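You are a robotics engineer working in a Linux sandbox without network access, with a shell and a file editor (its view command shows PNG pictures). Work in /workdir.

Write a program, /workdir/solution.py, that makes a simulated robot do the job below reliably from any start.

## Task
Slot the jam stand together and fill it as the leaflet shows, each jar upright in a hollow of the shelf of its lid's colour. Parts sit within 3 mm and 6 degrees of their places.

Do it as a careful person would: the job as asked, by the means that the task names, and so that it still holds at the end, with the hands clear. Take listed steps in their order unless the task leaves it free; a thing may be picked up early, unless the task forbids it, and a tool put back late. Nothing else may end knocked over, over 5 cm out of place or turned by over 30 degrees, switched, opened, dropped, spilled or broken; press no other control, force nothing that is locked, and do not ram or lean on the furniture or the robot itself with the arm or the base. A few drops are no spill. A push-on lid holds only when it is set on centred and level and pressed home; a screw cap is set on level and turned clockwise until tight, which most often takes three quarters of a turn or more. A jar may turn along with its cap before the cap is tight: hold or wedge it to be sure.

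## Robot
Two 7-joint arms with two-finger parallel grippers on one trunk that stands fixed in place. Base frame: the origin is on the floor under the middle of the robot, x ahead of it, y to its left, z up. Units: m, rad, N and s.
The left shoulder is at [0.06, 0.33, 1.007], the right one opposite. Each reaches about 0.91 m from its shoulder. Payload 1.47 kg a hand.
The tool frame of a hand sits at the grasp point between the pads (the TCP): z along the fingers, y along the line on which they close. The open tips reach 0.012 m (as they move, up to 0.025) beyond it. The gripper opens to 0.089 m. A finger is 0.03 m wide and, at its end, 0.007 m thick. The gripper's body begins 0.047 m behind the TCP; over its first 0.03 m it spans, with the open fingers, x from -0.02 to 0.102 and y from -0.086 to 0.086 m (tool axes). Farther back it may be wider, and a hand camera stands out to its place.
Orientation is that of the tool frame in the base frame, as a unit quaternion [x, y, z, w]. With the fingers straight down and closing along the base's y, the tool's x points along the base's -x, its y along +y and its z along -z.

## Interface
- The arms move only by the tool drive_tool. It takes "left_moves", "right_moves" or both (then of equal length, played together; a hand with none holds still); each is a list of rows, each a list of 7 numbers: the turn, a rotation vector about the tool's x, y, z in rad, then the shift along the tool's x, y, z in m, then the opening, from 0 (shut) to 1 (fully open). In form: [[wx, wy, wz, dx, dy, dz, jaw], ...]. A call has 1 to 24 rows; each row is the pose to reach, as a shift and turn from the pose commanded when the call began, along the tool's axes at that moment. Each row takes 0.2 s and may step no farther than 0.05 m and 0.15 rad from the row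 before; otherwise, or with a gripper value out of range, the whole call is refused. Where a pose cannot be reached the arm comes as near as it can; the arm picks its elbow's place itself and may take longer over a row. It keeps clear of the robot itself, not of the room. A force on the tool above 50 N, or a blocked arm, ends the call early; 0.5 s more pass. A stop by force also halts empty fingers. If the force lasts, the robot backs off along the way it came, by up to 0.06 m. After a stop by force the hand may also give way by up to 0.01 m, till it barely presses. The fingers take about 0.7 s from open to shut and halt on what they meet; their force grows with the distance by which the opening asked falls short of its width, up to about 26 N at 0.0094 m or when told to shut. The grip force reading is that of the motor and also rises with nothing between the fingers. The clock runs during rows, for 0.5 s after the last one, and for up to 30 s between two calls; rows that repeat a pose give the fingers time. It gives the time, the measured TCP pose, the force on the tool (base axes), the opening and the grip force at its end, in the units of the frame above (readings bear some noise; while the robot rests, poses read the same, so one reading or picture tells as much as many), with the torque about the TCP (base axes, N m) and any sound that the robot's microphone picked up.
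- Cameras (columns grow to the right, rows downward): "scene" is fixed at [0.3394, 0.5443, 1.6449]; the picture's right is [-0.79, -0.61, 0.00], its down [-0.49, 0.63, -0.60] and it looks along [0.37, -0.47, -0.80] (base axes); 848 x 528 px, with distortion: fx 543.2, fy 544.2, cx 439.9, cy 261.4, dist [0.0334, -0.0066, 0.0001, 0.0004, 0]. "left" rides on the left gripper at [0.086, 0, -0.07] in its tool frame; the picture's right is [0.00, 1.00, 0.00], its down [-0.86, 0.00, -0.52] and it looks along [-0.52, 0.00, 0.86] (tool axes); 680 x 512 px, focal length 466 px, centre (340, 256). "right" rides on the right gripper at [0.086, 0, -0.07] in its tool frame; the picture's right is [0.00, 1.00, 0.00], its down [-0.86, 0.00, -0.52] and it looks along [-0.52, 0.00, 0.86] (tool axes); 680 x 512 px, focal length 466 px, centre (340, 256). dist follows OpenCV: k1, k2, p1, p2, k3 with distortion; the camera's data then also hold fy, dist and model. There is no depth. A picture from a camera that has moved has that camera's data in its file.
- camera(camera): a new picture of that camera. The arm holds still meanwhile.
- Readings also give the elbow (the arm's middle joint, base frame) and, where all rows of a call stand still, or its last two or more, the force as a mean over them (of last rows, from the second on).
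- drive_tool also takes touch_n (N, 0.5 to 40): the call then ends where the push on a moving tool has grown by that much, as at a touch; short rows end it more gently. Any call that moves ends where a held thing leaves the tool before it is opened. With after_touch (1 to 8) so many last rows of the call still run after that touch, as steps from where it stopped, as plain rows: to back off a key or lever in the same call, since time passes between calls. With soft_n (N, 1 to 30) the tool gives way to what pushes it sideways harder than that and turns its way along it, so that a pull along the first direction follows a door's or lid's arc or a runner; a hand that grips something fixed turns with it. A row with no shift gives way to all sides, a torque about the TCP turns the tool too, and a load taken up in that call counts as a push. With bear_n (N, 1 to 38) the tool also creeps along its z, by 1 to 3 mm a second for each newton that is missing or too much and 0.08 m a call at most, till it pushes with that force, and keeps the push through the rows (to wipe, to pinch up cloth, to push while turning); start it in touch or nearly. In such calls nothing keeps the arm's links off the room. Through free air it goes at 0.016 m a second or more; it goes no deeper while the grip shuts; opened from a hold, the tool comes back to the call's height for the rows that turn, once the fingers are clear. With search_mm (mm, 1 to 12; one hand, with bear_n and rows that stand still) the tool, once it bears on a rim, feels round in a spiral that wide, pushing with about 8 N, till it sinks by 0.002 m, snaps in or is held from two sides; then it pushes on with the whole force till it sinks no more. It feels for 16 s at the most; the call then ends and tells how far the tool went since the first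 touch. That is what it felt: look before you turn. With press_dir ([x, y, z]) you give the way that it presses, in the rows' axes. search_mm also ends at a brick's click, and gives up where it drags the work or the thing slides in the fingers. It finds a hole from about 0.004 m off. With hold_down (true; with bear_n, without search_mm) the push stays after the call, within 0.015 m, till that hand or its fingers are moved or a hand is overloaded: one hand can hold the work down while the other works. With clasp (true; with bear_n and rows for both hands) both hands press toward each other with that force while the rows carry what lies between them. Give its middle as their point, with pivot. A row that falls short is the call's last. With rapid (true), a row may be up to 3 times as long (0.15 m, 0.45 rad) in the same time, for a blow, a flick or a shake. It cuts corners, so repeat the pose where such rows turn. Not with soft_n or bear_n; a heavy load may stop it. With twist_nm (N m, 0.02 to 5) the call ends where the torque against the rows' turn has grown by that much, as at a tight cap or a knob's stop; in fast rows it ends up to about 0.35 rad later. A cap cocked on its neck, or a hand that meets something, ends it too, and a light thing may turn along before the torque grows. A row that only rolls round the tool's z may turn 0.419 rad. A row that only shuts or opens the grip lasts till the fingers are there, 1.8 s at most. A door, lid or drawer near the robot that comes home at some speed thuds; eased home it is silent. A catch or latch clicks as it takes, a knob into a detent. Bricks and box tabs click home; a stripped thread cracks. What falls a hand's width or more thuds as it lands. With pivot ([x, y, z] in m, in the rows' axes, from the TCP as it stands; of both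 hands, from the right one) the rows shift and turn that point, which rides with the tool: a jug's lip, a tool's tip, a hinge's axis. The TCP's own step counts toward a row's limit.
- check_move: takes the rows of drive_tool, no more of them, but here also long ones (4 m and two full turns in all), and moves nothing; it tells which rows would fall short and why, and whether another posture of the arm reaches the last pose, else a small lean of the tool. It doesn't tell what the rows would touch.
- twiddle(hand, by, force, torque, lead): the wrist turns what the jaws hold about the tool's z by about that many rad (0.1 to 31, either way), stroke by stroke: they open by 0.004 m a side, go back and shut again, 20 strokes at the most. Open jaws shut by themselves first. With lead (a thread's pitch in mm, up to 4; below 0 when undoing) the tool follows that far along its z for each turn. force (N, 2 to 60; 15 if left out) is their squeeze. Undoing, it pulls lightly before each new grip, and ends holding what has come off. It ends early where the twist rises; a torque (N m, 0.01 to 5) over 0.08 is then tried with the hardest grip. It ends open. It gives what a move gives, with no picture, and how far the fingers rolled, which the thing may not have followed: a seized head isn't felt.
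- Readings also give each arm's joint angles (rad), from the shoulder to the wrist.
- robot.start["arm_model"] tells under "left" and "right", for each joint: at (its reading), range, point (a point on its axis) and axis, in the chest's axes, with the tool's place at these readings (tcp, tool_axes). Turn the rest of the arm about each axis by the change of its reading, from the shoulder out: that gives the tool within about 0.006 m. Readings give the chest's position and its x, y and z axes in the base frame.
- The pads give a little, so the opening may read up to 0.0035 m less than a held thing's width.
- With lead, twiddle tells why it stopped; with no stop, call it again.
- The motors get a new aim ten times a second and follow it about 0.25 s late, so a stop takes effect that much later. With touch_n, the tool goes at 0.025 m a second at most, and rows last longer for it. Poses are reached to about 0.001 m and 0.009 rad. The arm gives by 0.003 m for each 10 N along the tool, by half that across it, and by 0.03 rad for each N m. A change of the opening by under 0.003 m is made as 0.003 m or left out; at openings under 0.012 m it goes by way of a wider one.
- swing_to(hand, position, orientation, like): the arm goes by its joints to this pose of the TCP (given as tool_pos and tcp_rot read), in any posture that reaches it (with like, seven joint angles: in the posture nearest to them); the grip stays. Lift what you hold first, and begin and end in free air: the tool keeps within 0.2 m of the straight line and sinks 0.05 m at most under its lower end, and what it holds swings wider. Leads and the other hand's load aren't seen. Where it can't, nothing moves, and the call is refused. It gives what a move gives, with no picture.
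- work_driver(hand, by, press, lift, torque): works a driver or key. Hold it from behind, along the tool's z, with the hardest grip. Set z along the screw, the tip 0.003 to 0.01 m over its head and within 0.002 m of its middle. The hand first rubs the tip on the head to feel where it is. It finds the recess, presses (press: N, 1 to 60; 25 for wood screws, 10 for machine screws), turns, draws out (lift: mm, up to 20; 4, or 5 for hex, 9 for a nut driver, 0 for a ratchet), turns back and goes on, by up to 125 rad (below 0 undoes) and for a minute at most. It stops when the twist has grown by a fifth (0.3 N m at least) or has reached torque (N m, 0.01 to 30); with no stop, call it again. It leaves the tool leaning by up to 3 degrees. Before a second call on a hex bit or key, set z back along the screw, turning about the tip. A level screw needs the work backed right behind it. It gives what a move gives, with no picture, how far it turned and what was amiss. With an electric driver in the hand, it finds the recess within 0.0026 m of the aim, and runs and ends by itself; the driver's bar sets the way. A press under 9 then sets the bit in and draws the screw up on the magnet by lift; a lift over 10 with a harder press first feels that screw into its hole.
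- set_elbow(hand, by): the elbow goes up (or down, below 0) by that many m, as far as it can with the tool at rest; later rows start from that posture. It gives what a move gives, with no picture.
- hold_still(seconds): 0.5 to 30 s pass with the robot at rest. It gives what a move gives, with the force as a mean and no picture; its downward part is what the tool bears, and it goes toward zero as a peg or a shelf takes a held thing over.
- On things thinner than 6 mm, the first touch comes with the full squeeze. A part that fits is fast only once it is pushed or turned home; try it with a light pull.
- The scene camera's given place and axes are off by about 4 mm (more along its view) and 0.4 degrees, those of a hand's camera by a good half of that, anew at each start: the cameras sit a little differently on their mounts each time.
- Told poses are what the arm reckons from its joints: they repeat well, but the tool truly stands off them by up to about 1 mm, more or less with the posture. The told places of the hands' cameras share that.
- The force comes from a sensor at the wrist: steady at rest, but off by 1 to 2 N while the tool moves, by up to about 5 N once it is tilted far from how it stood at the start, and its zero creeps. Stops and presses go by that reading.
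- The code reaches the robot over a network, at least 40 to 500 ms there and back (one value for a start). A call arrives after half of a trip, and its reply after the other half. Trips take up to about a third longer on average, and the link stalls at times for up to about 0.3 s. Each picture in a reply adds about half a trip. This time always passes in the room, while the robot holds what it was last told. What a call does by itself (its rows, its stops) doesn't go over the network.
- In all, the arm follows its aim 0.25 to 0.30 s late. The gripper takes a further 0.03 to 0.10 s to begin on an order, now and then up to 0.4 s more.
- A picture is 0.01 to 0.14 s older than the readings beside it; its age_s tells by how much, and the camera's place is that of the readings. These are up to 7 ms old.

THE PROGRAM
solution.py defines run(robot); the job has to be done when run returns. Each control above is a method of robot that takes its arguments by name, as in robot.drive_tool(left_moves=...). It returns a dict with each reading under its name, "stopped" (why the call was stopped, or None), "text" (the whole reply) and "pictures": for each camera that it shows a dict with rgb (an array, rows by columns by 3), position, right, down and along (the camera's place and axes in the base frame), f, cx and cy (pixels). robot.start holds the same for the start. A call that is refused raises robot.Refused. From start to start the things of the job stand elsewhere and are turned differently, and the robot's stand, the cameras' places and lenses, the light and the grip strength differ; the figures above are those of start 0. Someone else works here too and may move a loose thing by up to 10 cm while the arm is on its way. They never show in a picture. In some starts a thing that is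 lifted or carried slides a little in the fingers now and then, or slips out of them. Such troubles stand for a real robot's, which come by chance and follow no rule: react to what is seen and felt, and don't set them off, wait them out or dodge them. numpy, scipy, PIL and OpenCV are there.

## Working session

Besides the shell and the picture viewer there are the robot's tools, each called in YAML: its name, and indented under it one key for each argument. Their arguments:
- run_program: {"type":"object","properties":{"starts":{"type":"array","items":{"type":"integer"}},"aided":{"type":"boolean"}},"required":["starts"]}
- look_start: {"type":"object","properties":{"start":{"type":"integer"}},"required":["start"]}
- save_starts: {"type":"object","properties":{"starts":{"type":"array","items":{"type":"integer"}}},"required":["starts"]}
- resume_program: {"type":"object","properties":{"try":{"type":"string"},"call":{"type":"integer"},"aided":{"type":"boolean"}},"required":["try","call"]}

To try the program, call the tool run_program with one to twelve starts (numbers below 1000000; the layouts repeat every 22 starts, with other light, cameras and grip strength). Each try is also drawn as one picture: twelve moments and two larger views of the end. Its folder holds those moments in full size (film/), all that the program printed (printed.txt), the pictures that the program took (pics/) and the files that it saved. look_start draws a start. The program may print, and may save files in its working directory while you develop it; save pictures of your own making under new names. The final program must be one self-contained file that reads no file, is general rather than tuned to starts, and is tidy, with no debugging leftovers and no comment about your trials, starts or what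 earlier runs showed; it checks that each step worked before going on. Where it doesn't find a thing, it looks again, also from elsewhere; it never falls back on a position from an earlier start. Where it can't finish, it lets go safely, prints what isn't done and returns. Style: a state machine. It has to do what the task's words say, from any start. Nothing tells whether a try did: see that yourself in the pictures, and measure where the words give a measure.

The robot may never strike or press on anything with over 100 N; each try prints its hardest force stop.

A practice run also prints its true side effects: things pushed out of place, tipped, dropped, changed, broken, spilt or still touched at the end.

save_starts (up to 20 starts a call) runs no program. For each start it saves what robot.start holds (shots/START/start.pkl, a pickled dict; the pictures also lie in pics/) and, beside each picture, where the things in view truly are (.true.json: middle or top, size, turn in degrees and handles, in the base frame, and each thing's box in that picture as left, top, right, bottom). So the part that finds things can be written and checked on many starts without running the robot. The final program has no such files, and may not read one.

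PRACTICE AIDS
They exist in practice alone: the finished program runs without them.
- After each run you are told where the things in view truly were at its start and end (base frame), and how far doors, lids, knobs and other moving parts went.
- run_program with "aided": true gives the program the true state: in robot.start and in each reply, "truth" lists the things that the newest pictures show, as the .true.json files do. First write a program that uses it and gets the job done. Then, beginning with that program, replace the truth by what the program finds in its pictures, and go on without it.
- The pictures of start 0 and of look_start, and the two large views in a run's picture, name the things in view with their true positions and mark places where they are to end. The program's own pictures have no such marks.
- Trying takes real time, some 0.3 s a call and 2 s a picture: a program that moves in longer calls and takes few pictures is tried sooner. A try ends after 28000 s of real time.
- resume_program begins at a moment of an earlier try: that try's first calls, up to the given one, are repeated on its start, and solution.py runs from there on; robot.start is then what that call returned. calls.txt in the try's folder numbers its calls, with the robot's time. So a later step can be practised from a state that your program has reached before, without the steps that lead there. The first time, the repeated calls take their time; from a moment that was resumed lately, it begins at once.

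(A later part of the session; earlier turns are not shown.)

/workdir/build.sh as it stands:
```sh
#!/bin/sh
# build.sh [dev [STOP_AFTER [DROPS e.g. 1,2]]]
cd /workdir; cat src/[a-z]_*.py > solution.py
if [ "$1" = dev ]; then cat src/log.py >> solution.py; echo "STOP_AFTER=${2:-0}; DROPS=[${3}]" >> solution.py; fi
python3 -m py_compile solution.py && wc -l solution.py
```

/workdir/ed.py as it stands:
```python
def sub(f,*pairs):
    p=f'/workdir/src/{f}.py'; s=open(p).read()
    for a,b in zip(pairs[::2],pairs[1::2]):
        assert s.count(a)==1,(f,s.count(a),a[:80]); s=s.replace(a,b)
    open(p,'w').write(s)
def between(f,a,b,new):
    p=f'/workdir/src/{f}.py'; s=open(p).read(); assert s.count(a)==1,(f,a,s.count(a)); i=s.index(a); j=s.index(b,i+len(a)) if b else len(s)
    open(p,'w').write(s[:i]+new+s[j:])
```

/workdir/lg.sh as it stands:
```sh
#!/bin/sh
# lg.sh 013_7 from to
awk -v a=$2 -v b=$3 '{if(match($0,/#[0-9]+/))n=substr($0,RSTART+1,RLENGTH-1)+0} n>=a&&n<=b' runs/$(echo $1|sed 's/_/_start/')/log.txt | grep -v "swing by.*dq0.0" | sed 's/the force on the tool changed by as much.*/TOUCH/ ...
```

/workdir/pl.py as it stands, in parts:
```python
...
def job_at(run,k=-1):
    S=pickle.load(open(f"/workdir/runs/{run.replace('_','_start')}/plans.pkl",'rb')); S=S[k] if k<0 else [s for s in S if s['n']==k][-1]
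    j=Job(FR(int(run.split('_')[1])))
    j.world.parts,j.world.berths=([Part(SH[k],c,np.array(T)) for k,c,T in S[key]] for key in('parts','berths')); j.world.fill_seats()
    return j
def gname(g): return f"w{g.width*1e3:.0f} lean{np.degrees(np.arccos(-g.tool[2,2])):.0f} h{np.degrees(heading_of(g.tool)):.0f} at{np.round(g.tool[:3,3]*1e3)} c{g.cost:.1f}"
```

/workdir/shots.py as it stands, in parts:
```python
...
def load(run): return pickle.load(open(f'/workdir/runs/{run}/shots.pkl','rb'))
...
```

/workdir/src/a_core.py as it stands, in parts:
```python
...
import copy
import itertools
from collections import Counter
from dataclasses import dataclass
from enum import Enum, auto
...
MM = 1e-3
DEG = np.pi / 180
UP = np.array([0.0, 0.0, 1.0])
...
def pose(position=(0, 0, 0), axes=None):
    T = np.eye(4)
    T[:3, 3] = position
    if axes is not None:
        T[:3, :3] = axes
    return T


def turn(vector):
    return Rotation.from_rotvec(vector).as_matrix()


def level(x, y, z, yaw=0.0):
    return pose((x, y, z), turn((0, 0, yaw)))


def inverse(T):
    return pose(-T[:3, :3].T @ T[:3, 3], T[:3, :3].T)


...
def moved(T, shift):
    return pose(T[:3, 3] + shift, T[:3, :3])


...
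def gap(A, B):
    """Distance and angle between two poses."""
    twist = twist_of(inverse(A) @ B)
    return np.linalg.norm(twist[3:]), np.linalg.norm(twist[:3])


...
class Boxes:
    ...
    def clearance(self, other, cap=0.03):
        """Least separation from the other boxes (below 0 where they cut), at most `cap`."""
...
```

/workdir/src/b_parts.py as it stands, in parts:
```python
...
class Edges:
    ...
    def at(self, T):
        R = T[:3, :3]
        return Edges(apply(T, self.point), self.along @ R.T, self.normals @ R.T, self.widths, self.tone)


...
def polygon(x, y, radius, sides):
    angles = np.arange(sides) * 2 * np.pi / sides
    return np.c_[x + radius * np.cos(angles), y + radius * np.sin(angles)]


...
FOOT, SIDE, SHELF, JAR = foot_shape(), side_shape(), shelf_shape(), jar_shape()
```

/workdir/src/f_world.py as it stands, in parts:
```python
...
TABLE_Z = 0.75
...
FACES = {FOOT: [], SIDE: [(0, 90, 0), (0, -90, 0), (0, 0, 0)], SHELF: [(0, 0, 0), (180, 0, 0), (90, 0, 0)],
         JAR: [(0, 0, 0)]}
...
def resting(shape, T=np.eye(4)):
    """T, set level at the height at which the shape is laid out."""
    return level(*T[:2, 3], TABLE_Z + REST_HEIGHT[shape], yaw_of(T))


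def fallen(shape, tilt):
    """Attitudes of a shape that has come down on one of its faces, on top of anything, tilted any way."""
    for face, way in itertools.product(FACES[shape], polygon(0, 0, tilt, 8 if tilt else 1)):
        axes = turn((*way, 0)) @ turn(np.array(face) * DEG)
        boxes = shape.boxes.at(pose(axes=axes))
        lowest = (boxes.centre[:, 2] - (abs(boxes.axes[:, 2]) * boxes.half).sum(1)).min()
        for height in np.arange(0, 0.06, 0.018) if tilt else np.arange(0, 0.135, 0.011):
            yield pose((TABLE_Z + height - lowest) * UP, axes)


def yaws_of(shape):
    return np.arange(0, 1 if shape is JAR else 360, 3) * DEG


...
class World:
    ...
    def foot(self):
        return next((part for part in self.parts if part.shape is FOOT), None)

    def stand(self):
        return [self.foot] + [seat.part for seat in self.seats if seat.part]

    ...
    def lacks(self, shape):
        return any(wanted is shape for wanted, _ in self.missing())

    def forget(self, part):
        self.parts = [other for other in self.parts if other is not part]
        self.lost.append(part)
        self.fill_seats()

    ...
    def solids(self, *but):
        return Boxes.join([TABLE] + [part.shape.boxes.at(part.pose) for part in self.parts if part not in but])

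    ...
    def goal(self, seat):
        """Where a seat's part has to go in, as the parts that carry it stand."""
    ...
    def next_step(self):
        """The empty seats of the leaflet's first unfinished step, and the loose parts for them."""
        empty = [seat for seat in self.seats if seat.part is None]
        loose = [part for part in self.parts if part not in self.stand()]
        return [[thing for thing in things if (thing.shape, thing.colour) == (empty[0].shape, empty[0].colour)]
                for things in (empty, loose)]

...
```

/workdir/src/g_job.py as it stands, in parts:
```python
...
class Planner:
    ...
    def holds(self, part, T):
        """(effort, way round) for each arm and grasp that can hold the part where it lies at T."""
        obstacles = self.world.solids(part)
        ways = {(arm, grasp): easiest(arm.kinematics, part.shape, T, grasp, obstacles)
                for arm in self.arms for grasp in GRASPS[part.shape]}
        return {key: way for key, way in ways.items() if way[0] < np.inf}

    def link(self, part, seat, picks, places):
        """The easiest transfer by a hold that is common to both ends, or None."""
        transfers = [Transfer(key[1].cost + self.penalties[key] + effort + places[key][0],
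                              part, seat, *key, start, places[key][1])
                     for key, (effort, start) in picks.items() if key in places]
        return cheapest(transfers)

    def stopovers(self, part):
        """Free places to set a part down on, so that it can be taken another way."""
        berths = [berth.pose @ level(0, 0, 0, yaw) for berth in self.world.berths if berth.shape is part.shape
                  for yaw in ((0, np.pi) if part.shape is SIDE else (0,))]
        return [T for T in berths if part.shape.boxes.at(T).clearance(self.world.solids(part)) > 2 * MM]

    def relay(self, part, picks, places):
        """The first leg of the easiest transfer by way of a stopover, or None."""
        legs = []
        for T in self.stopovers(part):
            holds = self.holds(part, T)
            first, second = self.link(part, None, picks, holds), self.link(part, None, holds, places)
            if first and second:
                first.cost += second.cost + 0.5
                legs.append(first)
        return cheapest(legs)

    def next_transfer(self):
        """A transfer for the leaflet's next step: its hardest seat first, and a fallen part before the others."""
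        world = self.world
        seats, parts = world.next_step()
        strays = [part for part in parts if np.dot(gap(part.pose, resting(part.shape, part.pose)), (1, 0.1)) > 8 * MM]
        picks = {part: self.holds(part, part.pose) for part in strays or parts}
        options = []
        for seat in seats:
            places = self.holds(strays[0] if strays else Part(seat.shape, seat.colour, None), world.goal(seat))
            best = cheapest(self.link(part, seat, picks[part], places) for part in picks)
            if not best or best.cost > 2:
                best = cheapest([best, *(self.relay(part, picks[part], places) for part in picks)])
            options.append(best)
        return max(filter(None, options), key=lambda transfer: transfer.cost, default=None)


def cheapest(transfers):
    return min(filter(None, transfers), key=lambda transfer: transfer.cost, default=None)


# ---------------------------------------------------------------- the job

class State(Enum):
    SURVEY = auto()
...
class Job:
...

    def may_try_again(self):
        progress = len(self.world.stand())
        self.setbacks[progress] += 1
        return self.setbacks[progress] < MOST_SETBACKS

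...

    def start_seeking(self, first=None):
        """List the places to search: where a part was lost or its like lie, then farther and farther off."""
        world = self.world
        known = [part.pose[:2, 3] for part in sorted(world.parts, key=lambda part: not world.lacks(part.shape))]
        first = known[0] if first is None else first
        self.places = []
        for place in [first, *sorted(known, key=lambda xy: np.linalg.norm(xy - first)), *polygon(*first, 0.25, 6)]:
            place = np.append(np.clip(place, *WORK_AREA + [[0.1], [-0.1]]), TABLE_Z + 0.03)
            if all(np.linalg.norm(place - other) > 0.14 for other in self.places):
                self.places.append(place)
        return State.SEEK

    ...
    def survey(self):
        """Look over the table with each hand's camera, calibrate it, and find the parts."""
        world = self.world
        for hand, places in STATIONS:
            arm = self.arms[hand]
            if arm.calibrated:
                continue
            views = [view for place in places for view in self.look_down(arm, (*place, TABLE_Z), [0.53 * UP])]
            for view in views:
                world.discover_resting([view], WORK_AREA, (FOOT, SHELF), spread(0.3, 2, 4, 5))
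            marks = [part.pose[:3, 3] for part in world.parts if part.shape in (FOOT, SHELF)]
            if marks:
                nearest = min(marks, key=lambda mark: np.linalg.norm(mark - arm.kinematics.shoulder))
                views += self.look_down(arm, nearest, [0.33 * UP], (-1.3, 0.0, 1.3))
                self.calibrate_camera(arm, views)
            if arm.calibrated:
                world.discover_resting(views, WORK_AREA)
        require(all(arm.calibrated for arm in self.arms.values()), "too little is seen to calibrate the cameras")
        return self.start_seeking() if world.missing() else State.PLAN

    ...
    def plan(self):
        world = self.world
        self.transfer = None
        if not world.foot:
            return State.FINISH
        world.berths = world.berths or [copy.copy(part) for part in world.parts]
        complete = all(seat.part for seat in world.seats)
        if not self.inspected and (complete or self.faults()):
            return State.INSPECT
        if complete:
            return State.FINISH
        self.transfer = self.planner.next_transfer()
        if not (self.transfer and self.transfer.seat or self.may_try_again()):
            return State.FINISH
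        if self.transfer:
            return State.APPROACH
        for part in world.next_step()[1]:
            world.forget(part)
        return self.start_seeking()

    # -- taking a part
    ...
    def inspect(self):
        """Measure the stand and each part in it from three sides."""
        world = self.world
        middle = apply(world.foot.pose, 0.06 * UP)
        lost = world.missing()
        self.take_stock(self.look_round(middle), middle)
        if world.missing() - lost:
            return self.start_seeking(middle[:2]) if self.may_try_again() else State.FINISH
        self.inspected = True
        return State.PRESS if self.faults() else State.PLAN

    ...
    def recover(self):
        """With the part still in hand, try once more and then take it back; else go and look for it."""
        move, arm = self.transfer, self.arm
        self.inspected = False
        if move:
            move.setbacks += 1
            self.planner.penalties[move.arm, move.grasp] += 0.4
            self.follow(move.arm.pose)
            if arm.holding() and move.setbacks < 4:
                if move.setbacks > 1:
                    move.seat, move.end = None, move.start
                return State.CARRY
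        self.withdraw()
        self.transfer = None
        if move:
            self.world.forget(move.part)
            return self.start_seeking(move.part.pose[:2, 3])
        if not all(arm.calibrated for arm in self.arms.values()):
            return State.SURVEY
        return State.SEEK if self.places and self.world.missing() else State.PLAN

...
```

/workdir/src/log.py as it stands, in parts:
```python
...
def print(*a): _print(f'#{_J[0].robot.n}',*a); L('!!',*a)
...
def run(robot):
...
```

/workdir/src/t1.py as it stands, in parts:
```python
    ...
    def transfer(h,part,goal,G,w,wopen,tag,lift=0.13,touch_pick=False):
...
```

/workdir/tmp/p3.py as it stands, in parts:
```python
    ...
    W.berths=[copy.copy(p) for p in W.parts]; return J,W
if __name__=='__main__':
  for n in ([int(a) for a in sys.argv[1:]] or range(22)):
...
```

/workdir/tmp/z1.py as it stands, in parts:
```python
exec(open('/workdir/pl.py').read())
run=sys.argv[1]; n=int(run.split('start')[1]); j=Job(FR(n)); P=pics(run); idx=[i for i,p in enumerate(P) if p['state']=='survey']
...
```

```bash
cd /workdir && cat > br.sh <<'E'
#!/bin/sh
# brief log: states, plans, finds, setbacks
./lg.sh $1 $2 $3 | grep -E "^!!|==|found|forget|SOUND|REFUSED|^(SEEK|INSPECT|PRESS)| off " | cut -c1-150
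E
chmod +x br.sh; ./br.sh 016_13 30 170; echo; ./br.sh 016_10 30 160; echo;  ./br.sh 016_19 30 200
```

```text
  == side left cost 0.7 lean 30 at[-0.0 26.8 74.6] w9 from[616.2 207.6 768.5] to[612.9 105.0 770.0] 
!! CARRY: the part left the fingers
     forget side [615.8 206.8 830.2]
SEEK #46 t118
     found side at[617.7 208.2 780.7] z[-0.1 0.0 100.0]
  == side left cost 0.7 lean 15 at[-0.0 3.7 58.2] w9 from[617.7 208.1 780.7] to[656.6 -82.1 770.3] 
  off si[0.6 0.1 0.2]
  == side left cost 0.5 lean 15 at[-0.0 3.7 48.2] w9 from[603.8 249.5 768.6] to[612.5 105.3 769.9] 
!! CARRY: the part left the fingers
     forget side [612.5 64.9 830.4]
SEEK #90 t235
     found side at[611.7 90.1 774.5] z[17.2 -98.5 0.2]
     forget side [611.7 90.1 774.5]
SEEK #96 t248
     found side at[612.5 90.8 776.2] z[17.0 -98.5 0.8]
     forget side [612.5 91.0 775.9]
SEEK #108 t298
     found side at[612.5 90.8 776.1] z[17.1 -98.5 1.1]
     forget side [612.6 90.9 775.9]
SEEK #116 t348
     found side at[612.5 90.8 776.1] z[17.0 -98.5 1.2]
     forget side [612.5 90.9 775.9]
SEEK #124 t397
     found side at[612.5 90.6 776.5] z[17.0 -98.5 1.2]
     forget side [612.5 90.9 776.3]
SEEK #132 t448
     found side at[612.6 90.8 776.1] z[17.1 -98.5 1.0]
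     forget side [612.6 90.9 775.9]
SEEK #140 t498
     found side at[612.5 90.8 775.9] z[17.1 -98.5 1.4]
     forget side [612.5 90.9 775.9]
SEEK #148 t548
     found side at[612.5 90.7 776.3] z[17.1 -98.5 1.0]
     forget side [612.5 90.9 776.1]
SEEK #156 t597
     found side at[612.4 90.9 775.8] z[17.0 -98.5 1.1]
!! Not done: still to be put in: side, purple shelf, orange shelf, red shelf, purple jar, purple jar, purple jar, orange jar, orange jar, orange jar, 
!! t 687.1 MB 465

!! missing [('jar', 'purple')]
SEEK #33 t75
     found purple jar at[596.7 -472.0 796.9] z[-0.1 0.6 100.0]
  == side right cost 0.7 lean 30 at[-0.0 26.8 74.6] w9 from[713.0 -18.0 768.8] to[652.9 -330.5 768.8] 
  #55 SOUND ['heard: thud']
!! CARRY: the part left the fingers
     forget side [693.8 -131.4 903.4]
SEEK #57 t129
     found side at[704.3 -98.1 773.8] z[-14.6 -98.9 0.8]
  == side right cost 3.7 lean 45 at[-22.6 61.0 85.9] w61 from[704.4 -98.1 774.0] to[713.0 -18.0 768.8] RELAY
!! SEAT: the side does not go in

  == side left cost 0.7 lean 30 at[-0.0 26.8 74.6] w9 from[608.3 36.2 768.5] to[452.8 -159.5 770.0] 
!! CARRY: the part left the fingers
  #44 SOUND ['heard: thud']
     forget side [429.6 -140.0 830.4]
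SEEK #45 t97
SEEK #57 t119
SEEK #64 t162
SEEK #74 t209
SEEK #84 t250
SEEK #94 t298
SEEK #106 t352
SEEK #116 t396
!! SEEK: the arm fell short
  == side right cost 0.5 lean 15 at[-0.0 3.7 48.2] w9 from[617.2 79.7 767.9] to[644.9 -157.1 768.7] 
  off si[-0.3 -0.1 -0.0]
SEEK #153 t484
SEEK #162 t503
SEEK #171 t551
SEEK #181 t597
SEEK #191 t643
```

```bash
cd /workdir && ./lg.sh 016_19 36 46;  ./lg.sh 016_19 975 992|grep -v "fit \(jar\|shelf\)"; ./lg.sh 016_10 66 92 | grep -v "fit \(jar\|shelf\)"; grep -n "pic" runs/016_start13/log.txt | sed -n '20,32p' | tr '\n' ' '; cat pv.py
```

```text
  #36 pic 10 left
     fit side n131 s0.91 d[0.3 -0.6 1.1 0.9 -0.3 0.0]
  #37 t83 l n7  at[633.9 30.1 902.7] err[-0.3 0.1 -0.3] F[-0.2 0.4 0.4] w20.1  
  #38 pic 11 left
     fit side n105 s0.95 d[0.1 -0.1 -0.1 -0.1 0.3 0.0]
GRASP #38 t83
  #39 t86 l n2 T3 at[634.3 29.8 843.5] err[-0.3 -0.5 0.5] F[-0.1 0.4 0.1] w20.1  
  #40 t88 l n2  at[634.3 30.1 842.5] err[-0.3 -0.2 -0.5] F[0.0 0.0 0.3] w8.8  
  #41 pic 12 left
     fit side n52 s0.85 d[0.1 0.1 -0.2 0.2 0.1 0.1]
  #42 t89 l n1  at[634.9 29.6 863.0] err[0.3 -0.7 -0.0] F[-0.1 0.3 -0.6] w8.8  
CARRY #42 t89
  #43 t95 l n28  at[432.9 -166.0 904.4] err[19.8 19.9 0.5] F[0.1 0.8 -0.1] w22.4 injected drop [-0.2 0.8 1.2 2.0 -0.8 0.5 -0.1]
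!! CARRY: the part left the fingers
RECOVER #43 t95
  #44 SOUND ['heard: thud']
  #44 t96 l n2  at[432.9 -165.9 903.7] err[-0.3 0.4 -0.2] F[-0.1 0.9 -0.4] w0.0  
  #45 t97 l n3  at[433.1 -166.5 984.4] err[-0.1 -0.2 0.5] F[-0.2 0.6 -0.6] w0.0  
     forget side [429.6 -140.0 830.4]
SEEK #45 t97
  #46 t99 l n4  at[433.8 -165.4 1100.0] err[0.6 0.9 0.0] F[-0.3 0.8 -0.7] w0.0  
  #975 pic 295 right
     fit side n145 s0.92 d[-0.2 -0.1 -0.2 -0.1 0.0 0.1]
GRASP #975 t4585
  #976 t4588 r n2 T3 at[645.5 -161.0 817.8] err[-0.2 -0.3 -0.6] F[0.7 1.1 1.0] w19.6  
  #977 t4590 r n2  at[645.4 -161.1 818.0] err[-0.3 -0.4 -0.4] F[0.6 0.7 1.0] w9.2  
  #978 pic 296 right
     fit side n44 s0.80 d[0.1 -0.1 1.8 -0.4 0.2 0.0]
  #979 t4591 r n1  at[645.8 -161.0 838.4] err[0.1 -0.3 0.0] F[0.9 1.1 0.0] w8.8  
CARRY #979 t4591
  #980 t4595 r n14  at[585.7 -178.5 846.3] err[-0.3 -0.5 -0.6] F[0.9 1.4 0.0] w8.8  [0.8 0.5 -0.5 1.8 0.0 1.0 1.9]
  #982 pic 297 right
     fit side n37 s0.77 d[0.0 0.9 -1.0 0.1 0.1 0.0]
     fit foot n145 s0.07 d[0.0 0.0 -2.3 -0.4 0.4 0.1]
  #984 t4604 r n29  at[575.9 -359.8 836.0] err[17.5 8.4 28.8] F[6.5 10.8 44.5] w8.8  [0.7 0.4 -0.7 2.1 -0.1 0.7 1.6]
!! CARRY: the arm fell short
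RECOVER #984 t4604
CARRY #984 t4604
  #985 t4608 r n17  at[546.7 -375.5 838.5] err[-11.7 -7.3 -4.7] F[-12.2 3.4 48.8] w9.2  [0.6 0.3 -0.7 2.1 -0.1 0.8 1.6]
!! CARRY: the arm fell short
RECOVER #985 t4608
CARRY #985 t4608
  #986 t4613 r n20  at[639.5 -161.3 855.9] err[-6.1 -0.3 -22.1] F[1.0 1.2 0.2] w8.8  [0.7 0.7 -0.5 1.5 0.1 1.1 1.8]
!! CARRY: the arm fell short
RECOVER #986 t4613
CARRY #986 t4613
  #987 t4615 r n6  at[645.1 -161.9 877.4] err[-0.5 -0.9 -0.6] F[0.8 1.5 0.0] w8.8  
  #989 pic 298 right
     fit side n37 s0.43 d[-0.3 2.1 -1.5 0.5 0.1 0.0]
     fit side n30 s0.56 d[243.3 -2.1 -4.4 0.2 10.6 1.7]
!! CARRY: the side is not seen in the fingers
FINISH #989 t4616
  #990 t4618 r n2  at[645.2 -161.9 877.4] err[-0.4 -0.9 -0.6] F[0.5 1.5 -0.1] w8.8  
  #991 t4621 r n1 T3 at[645.2 -161.4 824.2] err[-0.4 -0.4 74.2] F[0.7 1.5 -0.9] w9.2  TOUCH
  #992 t4622 r n2  at[645.7 -161.4 825.0] err[0.1 -0.4 0.8] F[1.3 1.5 0.7] w21.3  
  #67 t184 r n28  at[751.6 -191.9 907.4] err[-0.5 -0.1 0.3] F[0.1 0.0 0.5] w68.9  [-0.1 0.8 0.1 1.2 0.8 1.1 -1.8]
  #69 pic 19 right
     fit side n231 s0.87 d[0.8 -0.7 -1.1 -0.7 0.5 0.2]
  #70 t188 r n7  at[752.4 -192.0 857.8] err[-0.2 0.1 0.0] F[0.1 0.3 0.5] w68.9  
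  #71 pic 20 right
     fit side n224 s0.79 d[-0.0 -0.1 -0.1 0.0 0.2 0.1]
GRASP #71 t188
  #72 t191 r n2 T3 at[752.9 -192.2 797.5] err[0.1 0.0 -0.3] F[-0.4 0.1 0.6] w68.9  
  #73 t192 r n2  at[752.8 -192.3 797.3] err[-0.0 -0.1 -0.5] F[0.1 0.2 0.6] w60.7  
  #74 pic 21 right
     fit side n158 s0.82 d[-3.4 -0.3 -0.0 -0.1 0.2 -0.6]
  #75 t194 r n1  at[752.8 -192.4 817.5] err[-0.0 -0.2 -0.3] F[0.0 0.3 -0.4] w60.7  
CARRY #75 t194
  #78 t206 r n49  at[649.4 -25.7 916.1] err[0.5 -0.2 0.6] F[0.1 0.1 -0.1] w60.7  [0.5 0.5 -0.2 1.7 1.2 0.8 1.4]
  #80 pic 22 right
     fit side n161 s0.62 d[-1.4 -0.2 -0.9 0.2 0.2 -0.8]
     fit side n163 s0.78 d[0.6 -17.0 -2.2 1.1 0.4 -1.1]
  #81 t209 r n6  at[649.4 -25.0 880.8] err[0.0 0.3 -0.1] F[0.2 0.3 -0.5] w60.7  
SEAT #81 t209
  #82 t210 r n1 T3 at[649.4 -24.9 872.9] home[0.0 0.4 16.0] F[0.2 0.4 -0.2] w60.7  
  #83 pic 23 right
     fit side n90 s0.89 d[0.1 0.2 0.7 -0.2 -0.0 0.1]
  #84 t211 r n1  at[649.4 -24.8 871.3] home[0.0 0.4 14.5] F[0.1 0.4 -0.3] w60.7  
  #85 t213 r n1 T3 at[649.4 -24.8 868.2] home[0.0 0.4 11.4] F[0.1 0.2 0.4] w60.7  TOUCH
  #86 t214 r n1 T5 at[649.4 -25.0 868.1] home[0.0 0.2 11.3] F[0.0 0.6 1.0] w60.7  TOUCH
  #87 t215 r n1  at[649.1 -25.4 871.9] home[-0.3 -0.2 15.1] F[0.4 0.8 -0.6] w60.7  
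  #88 t216 r n1 T3 at[649.2 -25.2 872.5] home[-0.2 -0.0 15.7] F[0.1 0.7 -0.1] w60.7  
  #89 pic 24 right
     fit side n89 s0.87 d[0.9 0.1 0.6 -0.2 -0.1 -0.0]
  #90 t217 r n1  at[649.3 -25.1 870.9] home[0.0 -0.2 14.1] F[0.2 0.4 -0.3] w60.7  
  #91 t218 r n1 T3 at[649.5 -24.8 868.1] home[0.2 0.1 11.3] F[0.2 0.6 0.7] w60.7  TOUCH
  #92 t220 r n1 T5 at[649.6 -24.6 868.0] home[0.3 0.3 11.2] F[-0.1 0.4 1.2] w60.7  TOUCH
99:  #66 pic 19 left 105:  #69 pic 20 left 117:  #78 pic 21 left 126:  #81 pic 22 left 129:  #83 pic 23 left 134:  #86 pic 24 left 146:  #92 pic 25 left 148:  #94 pic 26 left 150:  #96 pic 27 left 177:  #102 pic 28 right 179:  #104 pic 29 right 183:  #108 pic 30 right 216:  #110 pic 31 right exec(open('/workdir/vt.py').read())
cols=int(sys.argv[1]); sc=float(sys.argv[2]); it=[(a.split(':')[0],int(i)) for a in sys.argv[3:] for i in a.split(':')[1].split(',')]
it=[(r.replace('_','_start') if 'start' not in r else r,i) for r,i in it]
sheet([pdraw(r,i,sc) for r,i in it],cols,'/workdir/tmp/a.png',1,[f"{r}:{i} {pics(r)[i]['state']}" for r,i in it])
```

View /workdir/runs/016_start19/film.png

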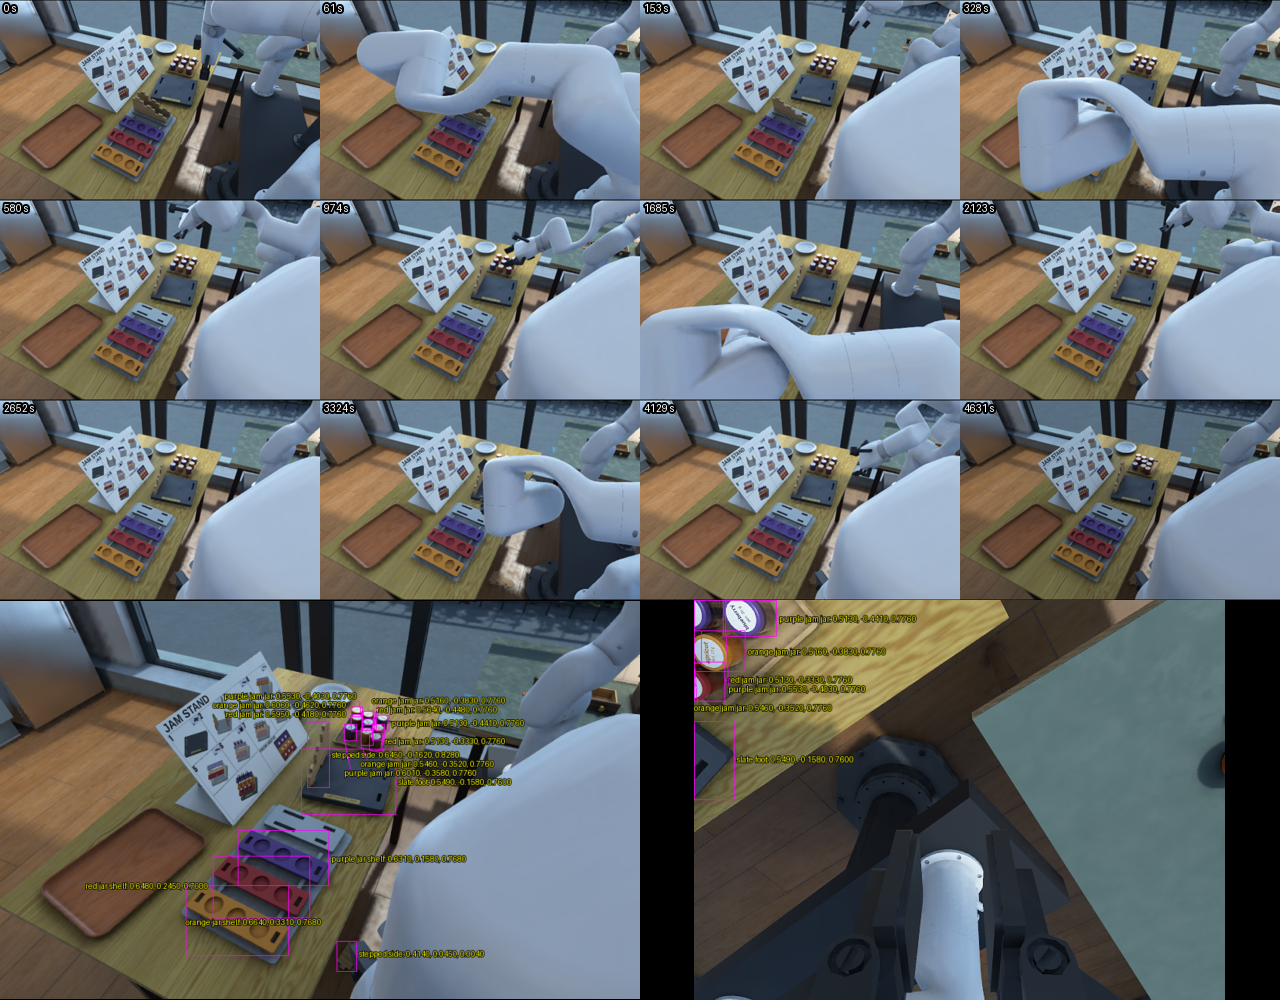

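```bash
cd /workdir && ./br.sh 016_19 150 980 | grep -v "^SEEK" | head -30; grep -n -B12 -A3 "forget foot\|found foot" runs/016_start19/log.txt | grep -v "fit \(jar\|shelf\)" | cut -c1-150 | head -20; grep -n "fit stand" runs/016_start19/log.txt | awk '{print $1,$4,$5,$9,$10}' | tail -62 | tr '\n' ';'
```

```text
  off si[-0.3 -0.1 -0.0]
INSPECT #538 t2387
  off si[-1.0 -1.0 0.1]
     forget orange jar [559.6 -345.3 794.8]
     forget red jar [505.1 -341.0 793.8]
     forget purple shelf [631.9 158.4 771.7]
     forget red shelf [648.4 246.3 771.0]
     found orange jar at[558.4 -334.4 792.8] z[0.1 1.8 100.0]
     found red jar at[504.4 -328.4 793.4] z[0.2 0.7 100.0]
     found purple shelf at[632.0 158.7 772.0] z[0.1 -0.2 100.0]
     forget orange jar [602.2 -464.2 797.2]
     forget red jar [608.0 -406.4 797.1]
     forget purple jar [494.5 -453.4 797.1]
     forget purple jar [554.1 -401.0 797.1]
     forget red jar [548.3 -458.8 797.0]
     forget orange jar [500.2 -395.5 796.9]
     forget purple jar [613.9 -348.5 796.9]
     forget orange jar [559.8 -341.2 794.0]
     forget red jar [504.4 -328.4 793.4]
     forget purple shelf [632.0 158.8 772.0]
     forget side [645.5 -154.9 769.4]
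     found side at[645.0 -158.9 769.2] z[0.6 -0.2 99.2]
     found purple shelf at[631.3 157.9 772.4] z[-0.2 -0.5 100.0]
     found red shelf at[647.6 244.6 772.3] z[-0.1 -0.3 100.0]
     forget purple shelf [631.3 157.9 772.4]
     forget red shelf [647.6 244.6 772.3]
     forget orange shelf [664.0 331.2 772.3]
     found purple jar at[494.7 -453.1 797.0] z[-0.2 0.1 100.0]
     found orange jar at[500.6 -395.2 796.9] z[-0.1 0.1 100.0]
     found purple jar at[614.4 -348.0 796.6] z[-0.3 0.1 100.0]
293: n1258 s0.85 0.1 -0.3;317: n819 s0.88 0.1 -0.1;351: n585 s0.95 0.1 0.7;369: n557 s0.91 -0.3 -1.1;446: n904 s0.95 -0.2 -0.4;466: n644 s0.91 -1.1 -0.8;508: n1244 s0.79 0.6 0.2;532: n811 s0.85 -0.3 -0.2;566: n589 s0.95 0.5 0.5;584: n554 s0.91 -0.6 -1.0;659: n835 s0.92 0.3 -0.1;679: n636 s0.96 -1.1 -0.7;720: n1231 s0.68 1.2 -0.1;744: n807 s0.86 -0.9 0.2;778: n586 s0.94 0.2 1.0;796: n533 s0.90 -0.3 -1.1;871: n832 s0.95 0.0 -0.2;891: n641 s0.96 -1.1 -0.7;932: n1242 s0.75 1.1 -0.4;956: n809 s0.86 -0.7 0.5;990: n586 s0.95 0.1 0.5;1008: n560 s0.91 -0.6 -1.0;1085: n886 s0.95 -0.4 -0.1;1105: n638 s0.95 -1.1 -1.0;1146: n1472 s0.69 0.6 -0.5;1182: n1237 s0.85 -0.1 0.1;1206: n770 s0.86 -0.1 0.4;1240: n567 s0.96 0.1 0.8;1258: n558 s0.92 -0.5 -1.2;1335: n901 s0.95 -0.2 -0.1;1355: n647 s0.95 -1.2 -0.8;1396: n1250 s0.70 1.3 -0.4;1420: n811 s0.86 -0.7 0.4;1454: n591 s0.95 0.1 0.7;1472: n556 s0.90 -0.3 -0.5;1551: n899 s0.95 -0.5 2.0;1571: n577 s0.87 -1.5 0.5;1613: n1241 s0.72 2.1 1.3;1644: n805 s0.79 -0.7 -2.4;1721: n519 s0.69 -1.3 -5.9;
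```

```bash
cd /workdir && sed -n '1500,1560p' runs/016_start19/log.txt | cut -c1-130 | grep -v "fit jar"; sed -n '1613,1630p' runs/016_start19/log.txt | cut -c1-100
```

```text
  #689 t3146 l n4  at[511.6 330.6 1099.6] err[0.0 0.1 -0.4] F[-0.2 -0.9 0.0] w88.7  
  #690 t3149 l swing by[93.5 128.2 0.4] dq2.1 off0.3 
  #691 t3152 l n10  at[605.1 458.2 997.1] err[0.2 -0.3 -0.3] F[-0.1 -0.5 -0.9] w88.7  [-0.1 0.1 -0.3 2.1 1.0 0.8 -0.9]
  #692 pic 208 left
     fit shelf n736 s0.96 d[1.1 -2.5 -1.4 0.1 0.6 1.3]
     fit shelf n930 s0.97 d[-1.4 1.4 0.1 -0.1 -0.9 1.2]
     fit shelf n994 s0.98 d[-0.9 1.5 -0.2 -0.2 -1.1 1.3]
     fit shelf n728 s0.95 d[3.7 2.8 1.5 0.0 -1.6 -2.2]
     fit shelf n993 s0.96 d[4.7 -1.8 -0.4 -0.0 2.2 -2.0]
     fit shelf n930 s0.94 d[-3.6 -1.6 0.5 -0.1 2.0 -2.1]
SEEK #692 t3152
  #693 t3180 l n4  at[604.4 458.3 1100.3] err[-0.5 -0.2 0.3] F[-0.1 -0.6 -0.7] w88.7  
  #694 t3182 l swing by[-274.7 121.8 49.8] dq0.8 off0.0 
  #695 t3184 l n5  at[330.0 580.2 1149.8] err[0.0 0.2 -0.2] F[-0.5 -1.4 -0.7] w88.7  
  #696 t3186 r swing by[426.4 270.8 -49.4] dq1.2 off0.4 
  #697 t3189 r n10  at[756.5 -310.4 992.1] err[-0.1 -0.5 -0.3] F[0.8 1.6 0.7] w88.7  [-0.7 0.5 0.7 1.8 1.5 0.3 -1.5]
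  #698 pic 209 right
  #699 t3192 r n14  at[744.4 -164.5 981.8] err[-0.1 0.5 0.2] F[0.5 1.8 0.4] w88.7  [0.7 0.5 -0.4 1.5 2.6 -0.1 -2.4]
  #700 pic 210 right
  #701 t3194 r n4  at[744.2 -166.3 1098.1] err[-0.3 -1.3 -1.9] F[1.5 1.8 -0.1] w88.7  
  #702 t3198 r swing by[37.5 118.2 2.1] dq2.9 off0.2 
  #703 t3201 r n10  at[781.6 -47.7 994.2] err[-0.0 0.2 -0.7] F[0.6 1.5 1.0] w88.7  [0.9 0.8 -0.6 1.3 -0.4 0.6 0.5]
  #704 pic 211 right
SEEK #704 t3201
  #705 t3230 r n4  at[782.0 -48.8 1100.0] err[0.4 -0.9 0.0] F[0.7 1.1 1.4] w88.7  
  #706 t3233 r swing by[-452.2 -531.2 49.5] dq1.6 off0.0 
  #707 t3234 r n5  at[330.2 -580.1 1149.5] err[0.2 -0.1 -0.5] F[0.8 1.3 0.7] w88.7  
  #708 t3238 l swing by[361.8 -623.3 -50.3] dq1.8 off0.3 
  #709 t3242 l n10  at[691.6 -44.2 1000.1] err[0.6 -0.1 0.2] F[-0.3 -1.3 0.3] w88.7  [1.1 0.7 -0.6 1.3 -0.3 0.8 0.3]
  #710 pic 212 left
  #711 t3245 l n12  at[621.1 72.6 982.8] err[0.2 0.6 0.2] F[-0.3 -0.7 -0.3] w88.7  [1.6 0.6 -1.4 2.3 -0.6 -0.4 0.9]
  #712 pic 213 left
  #713 t3246 l n4  at[621.2 71.9 1099.8] err[0.3 -0.1 -0.2] F[-0.4 -1.0 0.3] w88.7  
  #714 t3250 l swing by[92.4 127.1 1.2] dq2.1 off0.3 
  #715 t3253 l n10  at[713.8 199.0 990.7] err[-0.1 0.0 -0.2] F[-0.4 -0.1 -1.0] w88.7  [-0.0 0.3 0.1 1.8 1.2 0.6 -1.1]
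  #716 pic 214 left
     fit shelf n179 s0.97 d[-1.4 -1.7 -1.7 -0.2 -2.2 1.7]
     fit shelf n354 s0.97 d[-0.4 1.8 0.3 -0.3 -1.9 1.5]
     fit shelf n520 s0.97 d[-2.1 -1.3 -0.3 0.2 1.8 1.8]
     fit side n254 s0.95 d[-3.1 -3.1 -0.6 1.0 -0.2 0.7]
     fit shelf n182 s0.97 d[4.6 1.9 4.5 -0.3 -0.0 -0.4]
     fit shelf n520 s0.96 d[-5.2 -2.6 2.0 0.5 -1.2 -1.9]
     fit shelf n346 s0.97 d[3.2 4.8 4.7 -0.4 1.2 -1.6]
     fit side n207 s0.92 d[3.4 0.5 -0.8 0.3 -1.2 -0.9]
SEEK #716 t3253
  #718 t3286 l n25  at[469.4 -50.2 1007.7] err[0.2 0.6 0.3] F[-0.3 -1.3 0.0] w88.7  [0.7 0.2 0.3 1.8 -0.7 1.1 0.6]
  #719 pic 215 left
  #720 t3290 l n14  at[372.9 77.9 983.8] err[-0.3 -0.2 -0.0] F[-0.1 -0.4 -0.1] w88.7  [0.3 -0.7 0.3 2.8 -1.6 0.1 1.6]
  #721 pic 216 left
  #722 t3294 l n16  at[466.7 204.3 988.5] err[-0.5 0.3 0.0] F[0.0 -0.1 -1.0] w88.7  [1.3 -0.5 -1.4 2.4 -2.4 -0.4 1.9]
  #723 pic 217 left
     fit stand n899 s0.95 d[-0.4 -0.3 3.4 -0.5 2.0 -0.0]
     fit shelf n571 s0.96 d[-7.7 1.1 -3.5 0.5 0.5 0.5]
     fit shelf n744 s0.98 d[-1.7 -3.3 -4.7 0.7 -1.1 2.1]
     fit shelf n915 s0.96 d[4.9 2.1 -1.8 -0.6 0.8 2.1]
     fit side n307 s0.91 d[0.5 3.3 -1.3 -0.3 -0.4 -0.1]
     fit shelf n742 s0.89 d[12.0 -8.4 -5.2 1.1 3.3 -3.6]
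     fit shelf n914 s0.84 d[-11.7 4.1 0.1 -1.6 -3.1 -4.2]
     fit shelf n583 s0.95 d[0.9 -5.9 -8.7 0.9 2.3 -2.4]
     fit side n241 s0.88 d[11.8 -0.7 -2.1 -1.1 -1.9 -1.6]
SEEK #723 t3294
     fit stand n1241 s0.72 d[-3.8 -2.6 -4.6 2.1 1.3 -2.6]
     fit jar n181 s0.85 d[-6.7 -2.0 -0.0 0.5 -1.1 -0.5]
     fit jar n93 s0.84 d[-1.1 1.3 0.0 -3.7 -2.2 1.3]
     fit jar n119 s0.88 d[1.4 1.2 0.0 -4.7 -2.0 2.2]
     fit shelf n457 s0.94 d[7.3 -0.1 -2.3 -1.1 3.6 0.8]
     fit shelf n327 s0.91 d[-3.0 3.1 3.2 -0.2 -0.8 0.6]
     fit shelf n367 s0.95 d[-8.2 7.1 4.7 -0.4 -1.3 1.7]
     fit side n730 s0.81 d[-8.3 -2.2 1.6 0.1 0.4 -0.7]
     fit jar n212 s0.58 d[-1.8 0.1 0.0 -1.3 -2.5 -3.5]
     fit jar n119 s0.46 d[2.2 0.7 -0.0 -2.4 1.5 -0.6]
     forget orange jar [559.6 -345.3 794.8]
     fit jar n119 s0.34 d[2.3 0.6 0.0 -2.7 -0.9 0.9]
     forget red jar [505.1 -341.0 793.8]
     fit shelf n444 s0.44 d[12.7 -0.3 0.4 0.5 -1.3 -1.9]
     forget purple shelf [631.9 158.4 771.7]
     fit shelf n285 s0.50 d[-5.9 23.7 -13.0 2.1 -4.6 -4.0]
     fit shelf n367 s0.50 d[-50.1 4.1 4.1 1.2 -1.4 -0.3]
     forget red shelf [648.4 246.3 771.0]
```

```bash
cd /workdir && for s in 14 17 21; do ./br.sh 016_$s 40 200 | grep -E "==|found|off" | cut -c1-130; echo; done; cat pl.py
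```

```text
     found side at[588.3 19.5 757.4] z[-16.1 -90.6 39.2]
  == side left cost 1.9 lean 45 at[-17.5 0.0 87.5] w22 from[588.4 19.7 757.3] to[621.0 -46.7 769.7] 
  off si[-0.2 0.0 0.3]
  == side right cost 0.5 lean 15 at[-0.0 3.7 48.2] w9 from[597.2 105.7 767.8] to[587.2 -235.8 769.9] 
     found side at[584.8 -219.7 781.9] z[0.0 0.2 100.0]
  == side left cost 0.5 lean 30 at[-0.0 -0.2 46.6] w9 from[584.8 -219.6 782.0] to[587.6 -235.5 769.9] 
  off si[0.6 0.4 0.3]

     found side at[612.1 -30.7 782.2] z[-0.0 0.3 100.0]
  == side right cost 0.5 lean 15 at[-0.0 3.7 48.2] w9 from[612.1 -30.6 782.3] to[609.1 101.9 770.4] 
  off si[-0.5 0.6 0.2]
  == side left cost 0.5 lean 15 at[-0.0 3.7 48.2] w9 from[556.3 218.6 769.1] to[626.9 -89.6 770.5] 
     found side at[599.8 7.6 782.0] z[0.0 0.2 100.0]
  == side right cost 0.5 lean 15 at[-0.0 3.7 48.2] w9 from[599.8 7.6 782.1] to[626.6 -89.5 770.0] 
  off si[0.3 2.1 0.4]
  off si[-0.3 -0.3 0.1] si[0.4 1.8 0.5]
  off si[-0.4 -0.2 0.1] si[0.1 -0.2 0.2]

     found side at[684.0 -49.0 781.4] z[0.3 0.1 100.0]
  == side right cost 0.5 lean 15 at[-0.0 3.7 48.2] w9 from[684.2 -49.0 781.6] to[638.9 -53.1 769.7] 
  off si[-0.6 0.7 0.2]
  == side right cost 1.0 lean 15 at[-0.0 30.7 76.2] w9 from[704.8 11.5 767.7] to[624.0 -244.4 770.2] 
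     found side at[633.0 -220.3 780.8] z[0.2 0.2 100.0]
  off si[-1.6 0.4 -0.0]
  off si[-0.7 0.4 -0.3]
  == side right cost 0.5 lean 15 at[-0.0 3.7 48.2] w9 from[633.2 -220.9 781.6] to[623.9 -244.7 769.1] 
  off si[-0.3 -0.1 0.6]

exec(open('/workdir/vt.py').read())
class FR:
    class Refused(Exception): pass
    def __init__(s,n): s.start=pickle.load(open(f'/workdir/shots/{n%22}/start.pkl','rb'))
def job_at(run,k=-1):
    S=pickle.load(open(f"/workdir/runs/{run.replace('_','_start')}/plans.pkl",'rb')); S=S[k] if k<0 else [s for s in S if s['n']==k][-1]
    j=Job(FR(int(run.split('_')[1])))
    j.world.parts,j.world.berths=([Part(SH[k],c,np.array(T)) for k,c,T in S[key]] for key in('parts','berths')); j.world.fill_seats()
    return j
def gname(g): return f"w{g.width*1e3:.0f} lean{np.degrees(np.arccos(-g.tool[2,2])):.0f} h{np.degrees(heading_of(g.tool)):.0f} at{np.round(g.tool[:3,3]*1e3)} c{g.cost:.1f}"
```

```bash
cd /workdir && python3 - <<'E'
from ed import *
sub('a_core',"""    return pose(-T[:3, :3].T @ T[:3, 3], T[:3, :3].T)
""","""    return np.linalg.inv(T)
""")
between('f_world',"def fallen(shape, tilt):","def yaws_of",'''def laid(shape, face, slope=(0, 0)):
    """A shape on one of its faces, with its middle over the origin and its lowest point level with that."""
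    axes = turn((*slope, 0)) @ turn(np.array(face) * DEG)
    points = shape.edges.point @ axes.T
    low, high = points.min(0), points.max(0)
    return pose((*-(low + high)[:2] / 2, -low[2]), axes)


def fallen(shape, tilt):
    """Attitudes of a shape that has come down on one of its faces, on top of anything, tilted any way."""
    heights = TABLE_Z + (np.arange(0, 0.06, 0.018) if tilt else np.arange(0, 0.135, 0.011))
    return [moved(laid(shape, face, slope), height * UP)
            for face in FACES[shape] for slope in polygon(0, 0, tilt, 8 if tilt else 1) for height in heights]


''')
between('g_job',"    def stopovers(self, part):","def cheapest",'''    def stopovers(self, part):
        """The holds at each free place to set a part down on: its berths and, for a side, the foot."""
        world = self.world
        places = [berth.pose for berth in world.berths if berth.shape is part.shape]
        if part.shape is SIDE:
            x = np.mean([seat.place[0, 3] for seat in world.next_step()[0]]) / 4
            places += [world.foot.pose @ level(x, 0, 0, yaw * DEG) @ laid(SIDE, face)
                       for face in FACES[SIDE] for yaw in range(0, 360, 45)]
        return [self.holds(part, T) for T in places
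                if part.shape.boxes.at(moved(T, 4 * MM * UP)).clearance(world.solids(part)) > 2 * MM]

    def relay(self, part, picks, places, stopovers):
        """The first leg of the easiest transfer by way of one or two stopovers, or None."""
        def first_leg(holds, onward):
            legs = [(self.link(part, None, holds, there), rest) for there, rest in zip(stopovers, onward) if rest]
            return cheapest(replace(leg, cost=leg.cost + rest.cost + 0.5) for leg, rest in legs if leg)

        last = [self.link(part, None, holds, places) for holds in stopovers]
        return first_leg(picks, [cheapest([leg, first_leg(holds, last)]) for holds, leg in zip(stopovers, last)])

    def transfer_of(self, parts, seats):
        """The easiest transfer of one of the parts toward the hardest of the seats, or None."""
        picks = {part: self.holds(part, part.pose) for part in parts}
        stopovers = functools.cache(self.stopovers)
        options = []
        for seat in seats if parts else ():
            places = self.holds(parts[0], self.world.goal(seat))
            best = cheapest(self.link(part, seat, picks[part], places) for part in parts)
            if not best or best.cost > 2:
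                best = cheapest([best, *(self.relay(part, picks[part], places, stopovers(part)) for part in parts)])
            options.append(best)
        return max(filter(None, options), key=lambda transfer: transfer.cost, default=None)

    def next_transfer(self):
        """A transfer for the leaflet's next step; a fallen part goes before the others."""
        seats, parts = self.world.next_step()
        strays = [part for part in parts if np.dot(gap(part.pose, resting(part.shape, part.pose)), (1, 0.1)) > 8 * MM]
        return self.transfer_of(strays, seats) or self.transfer_of([p for p in parts if p not in strays], seats)


''')
sub('a_core',"import itertools\n","import functools\nimport itertools\n","import dataclass","import dataclass, replace")
sub('g_job',"""    def may_try_again(self):
        progress = len(self.world.stand())
        self.setbacks[progress] += 1
""","""    def may_try_again(self, weight=1):
        progress = len(self.world.stand())
        self.setbacks[progress] += weight
""","""        if not (self.transfer and self.transfer.seat or self.may_try_again()):
            return State.FINISH
        if self.transfer:
            return State.APPROACH
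        for part in world.next_step()[1]:
            world.forget(part)
        return self.start_seeking()
""","""        if self.transfer:
            return State.APPROACH if self.transfer.seat or self.may_try_again() else State.FINISH
        for part in world.next_step()[1]:
            world.forget(part)
        return self.start_seeking() if self.may_try_again(4) else State.FINISH
""","""    def start_seeking(self, first=None):
""","""    def start_seeking(self):
""","""        first = known[0] if first is None else first
""","""        first = world.lost[-1].pose[:2, 3] if world.lost else known[0]
""","self.start_seeking(middle[:2])","self.start_seeking()","self.start_seeking(move.part.pose[:2, 3])","self.start_seeking()")
E
python3 --version; cat > tmp/z2.py <<'E'
exec(open('/workdir/pl.py').read())
def chain(j):
    out=[]
    for k in range(5):
        t0=time.time(); t=j.planner.next_transfer()
        if not t: out.append('NONE'); break
        out.append(f'{t.arm.hand[0]} {gname(t.grasp)} cost{t.cost:.1f} z{np.round(t.end[:3,2],1)} {time.time()-t0:.0f}s'); t.part.pose=t.end
        if t.seat: break
    return out
if __name__=='__main__':
  for run,k in(('016_13',96),('016_10',None)):
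    S=pickle.load(open(f"/workdir/runs/{run.replace('_','_start')}/plans.pkl",'rb'))
    j=job_at(run,k or S[1]['n']); print(run,*chain(j),sep='\n  ')
E
OMP_NUM_THREADS=1 python3 tmp/z2.py
```

```text
Python 3.13.15
016_13
  r w61 lean75 h180 at[-21.  61.  85.] c2.1 cost3.8 z[0. 0. 1.] 2s
  r w9 lean15 h90 at[-0.  4. 48.] c0.1 cost0.5 z[0. 0. 1.] 0s
016_10
  r w61 lean45 h180 at[-23.  61.  86.] c1.5 cost3.1 z[0. 0. 1.] 2s
  r w9 lean15 h90 at[-0.  4. 48.] c0.1 cost0.5 z[0. 0. 1.] 0s
```

```bash
cd /workdir && python3 - <<'E'
from ed import *
sub('g_job',"""        known = [part.pose[:2, 3] for part in sorted(world.parts, key=lambda part: not world.lacks(part.shape))]
        first = world.lost[-1].pose[:2, 3] if world.lost else known[0]
""","""        leads = sorted(world.lost[::-1] + world.parts, key=lambda part: not world.lacks(part.shape))
        first, *known = (part.pose[:2, 3] for part in leads)
""")
E
./build.sh dev 0 3,4,5,6,7,8,9,10,11,12,13,14
```

```text
1869 solution.py
```

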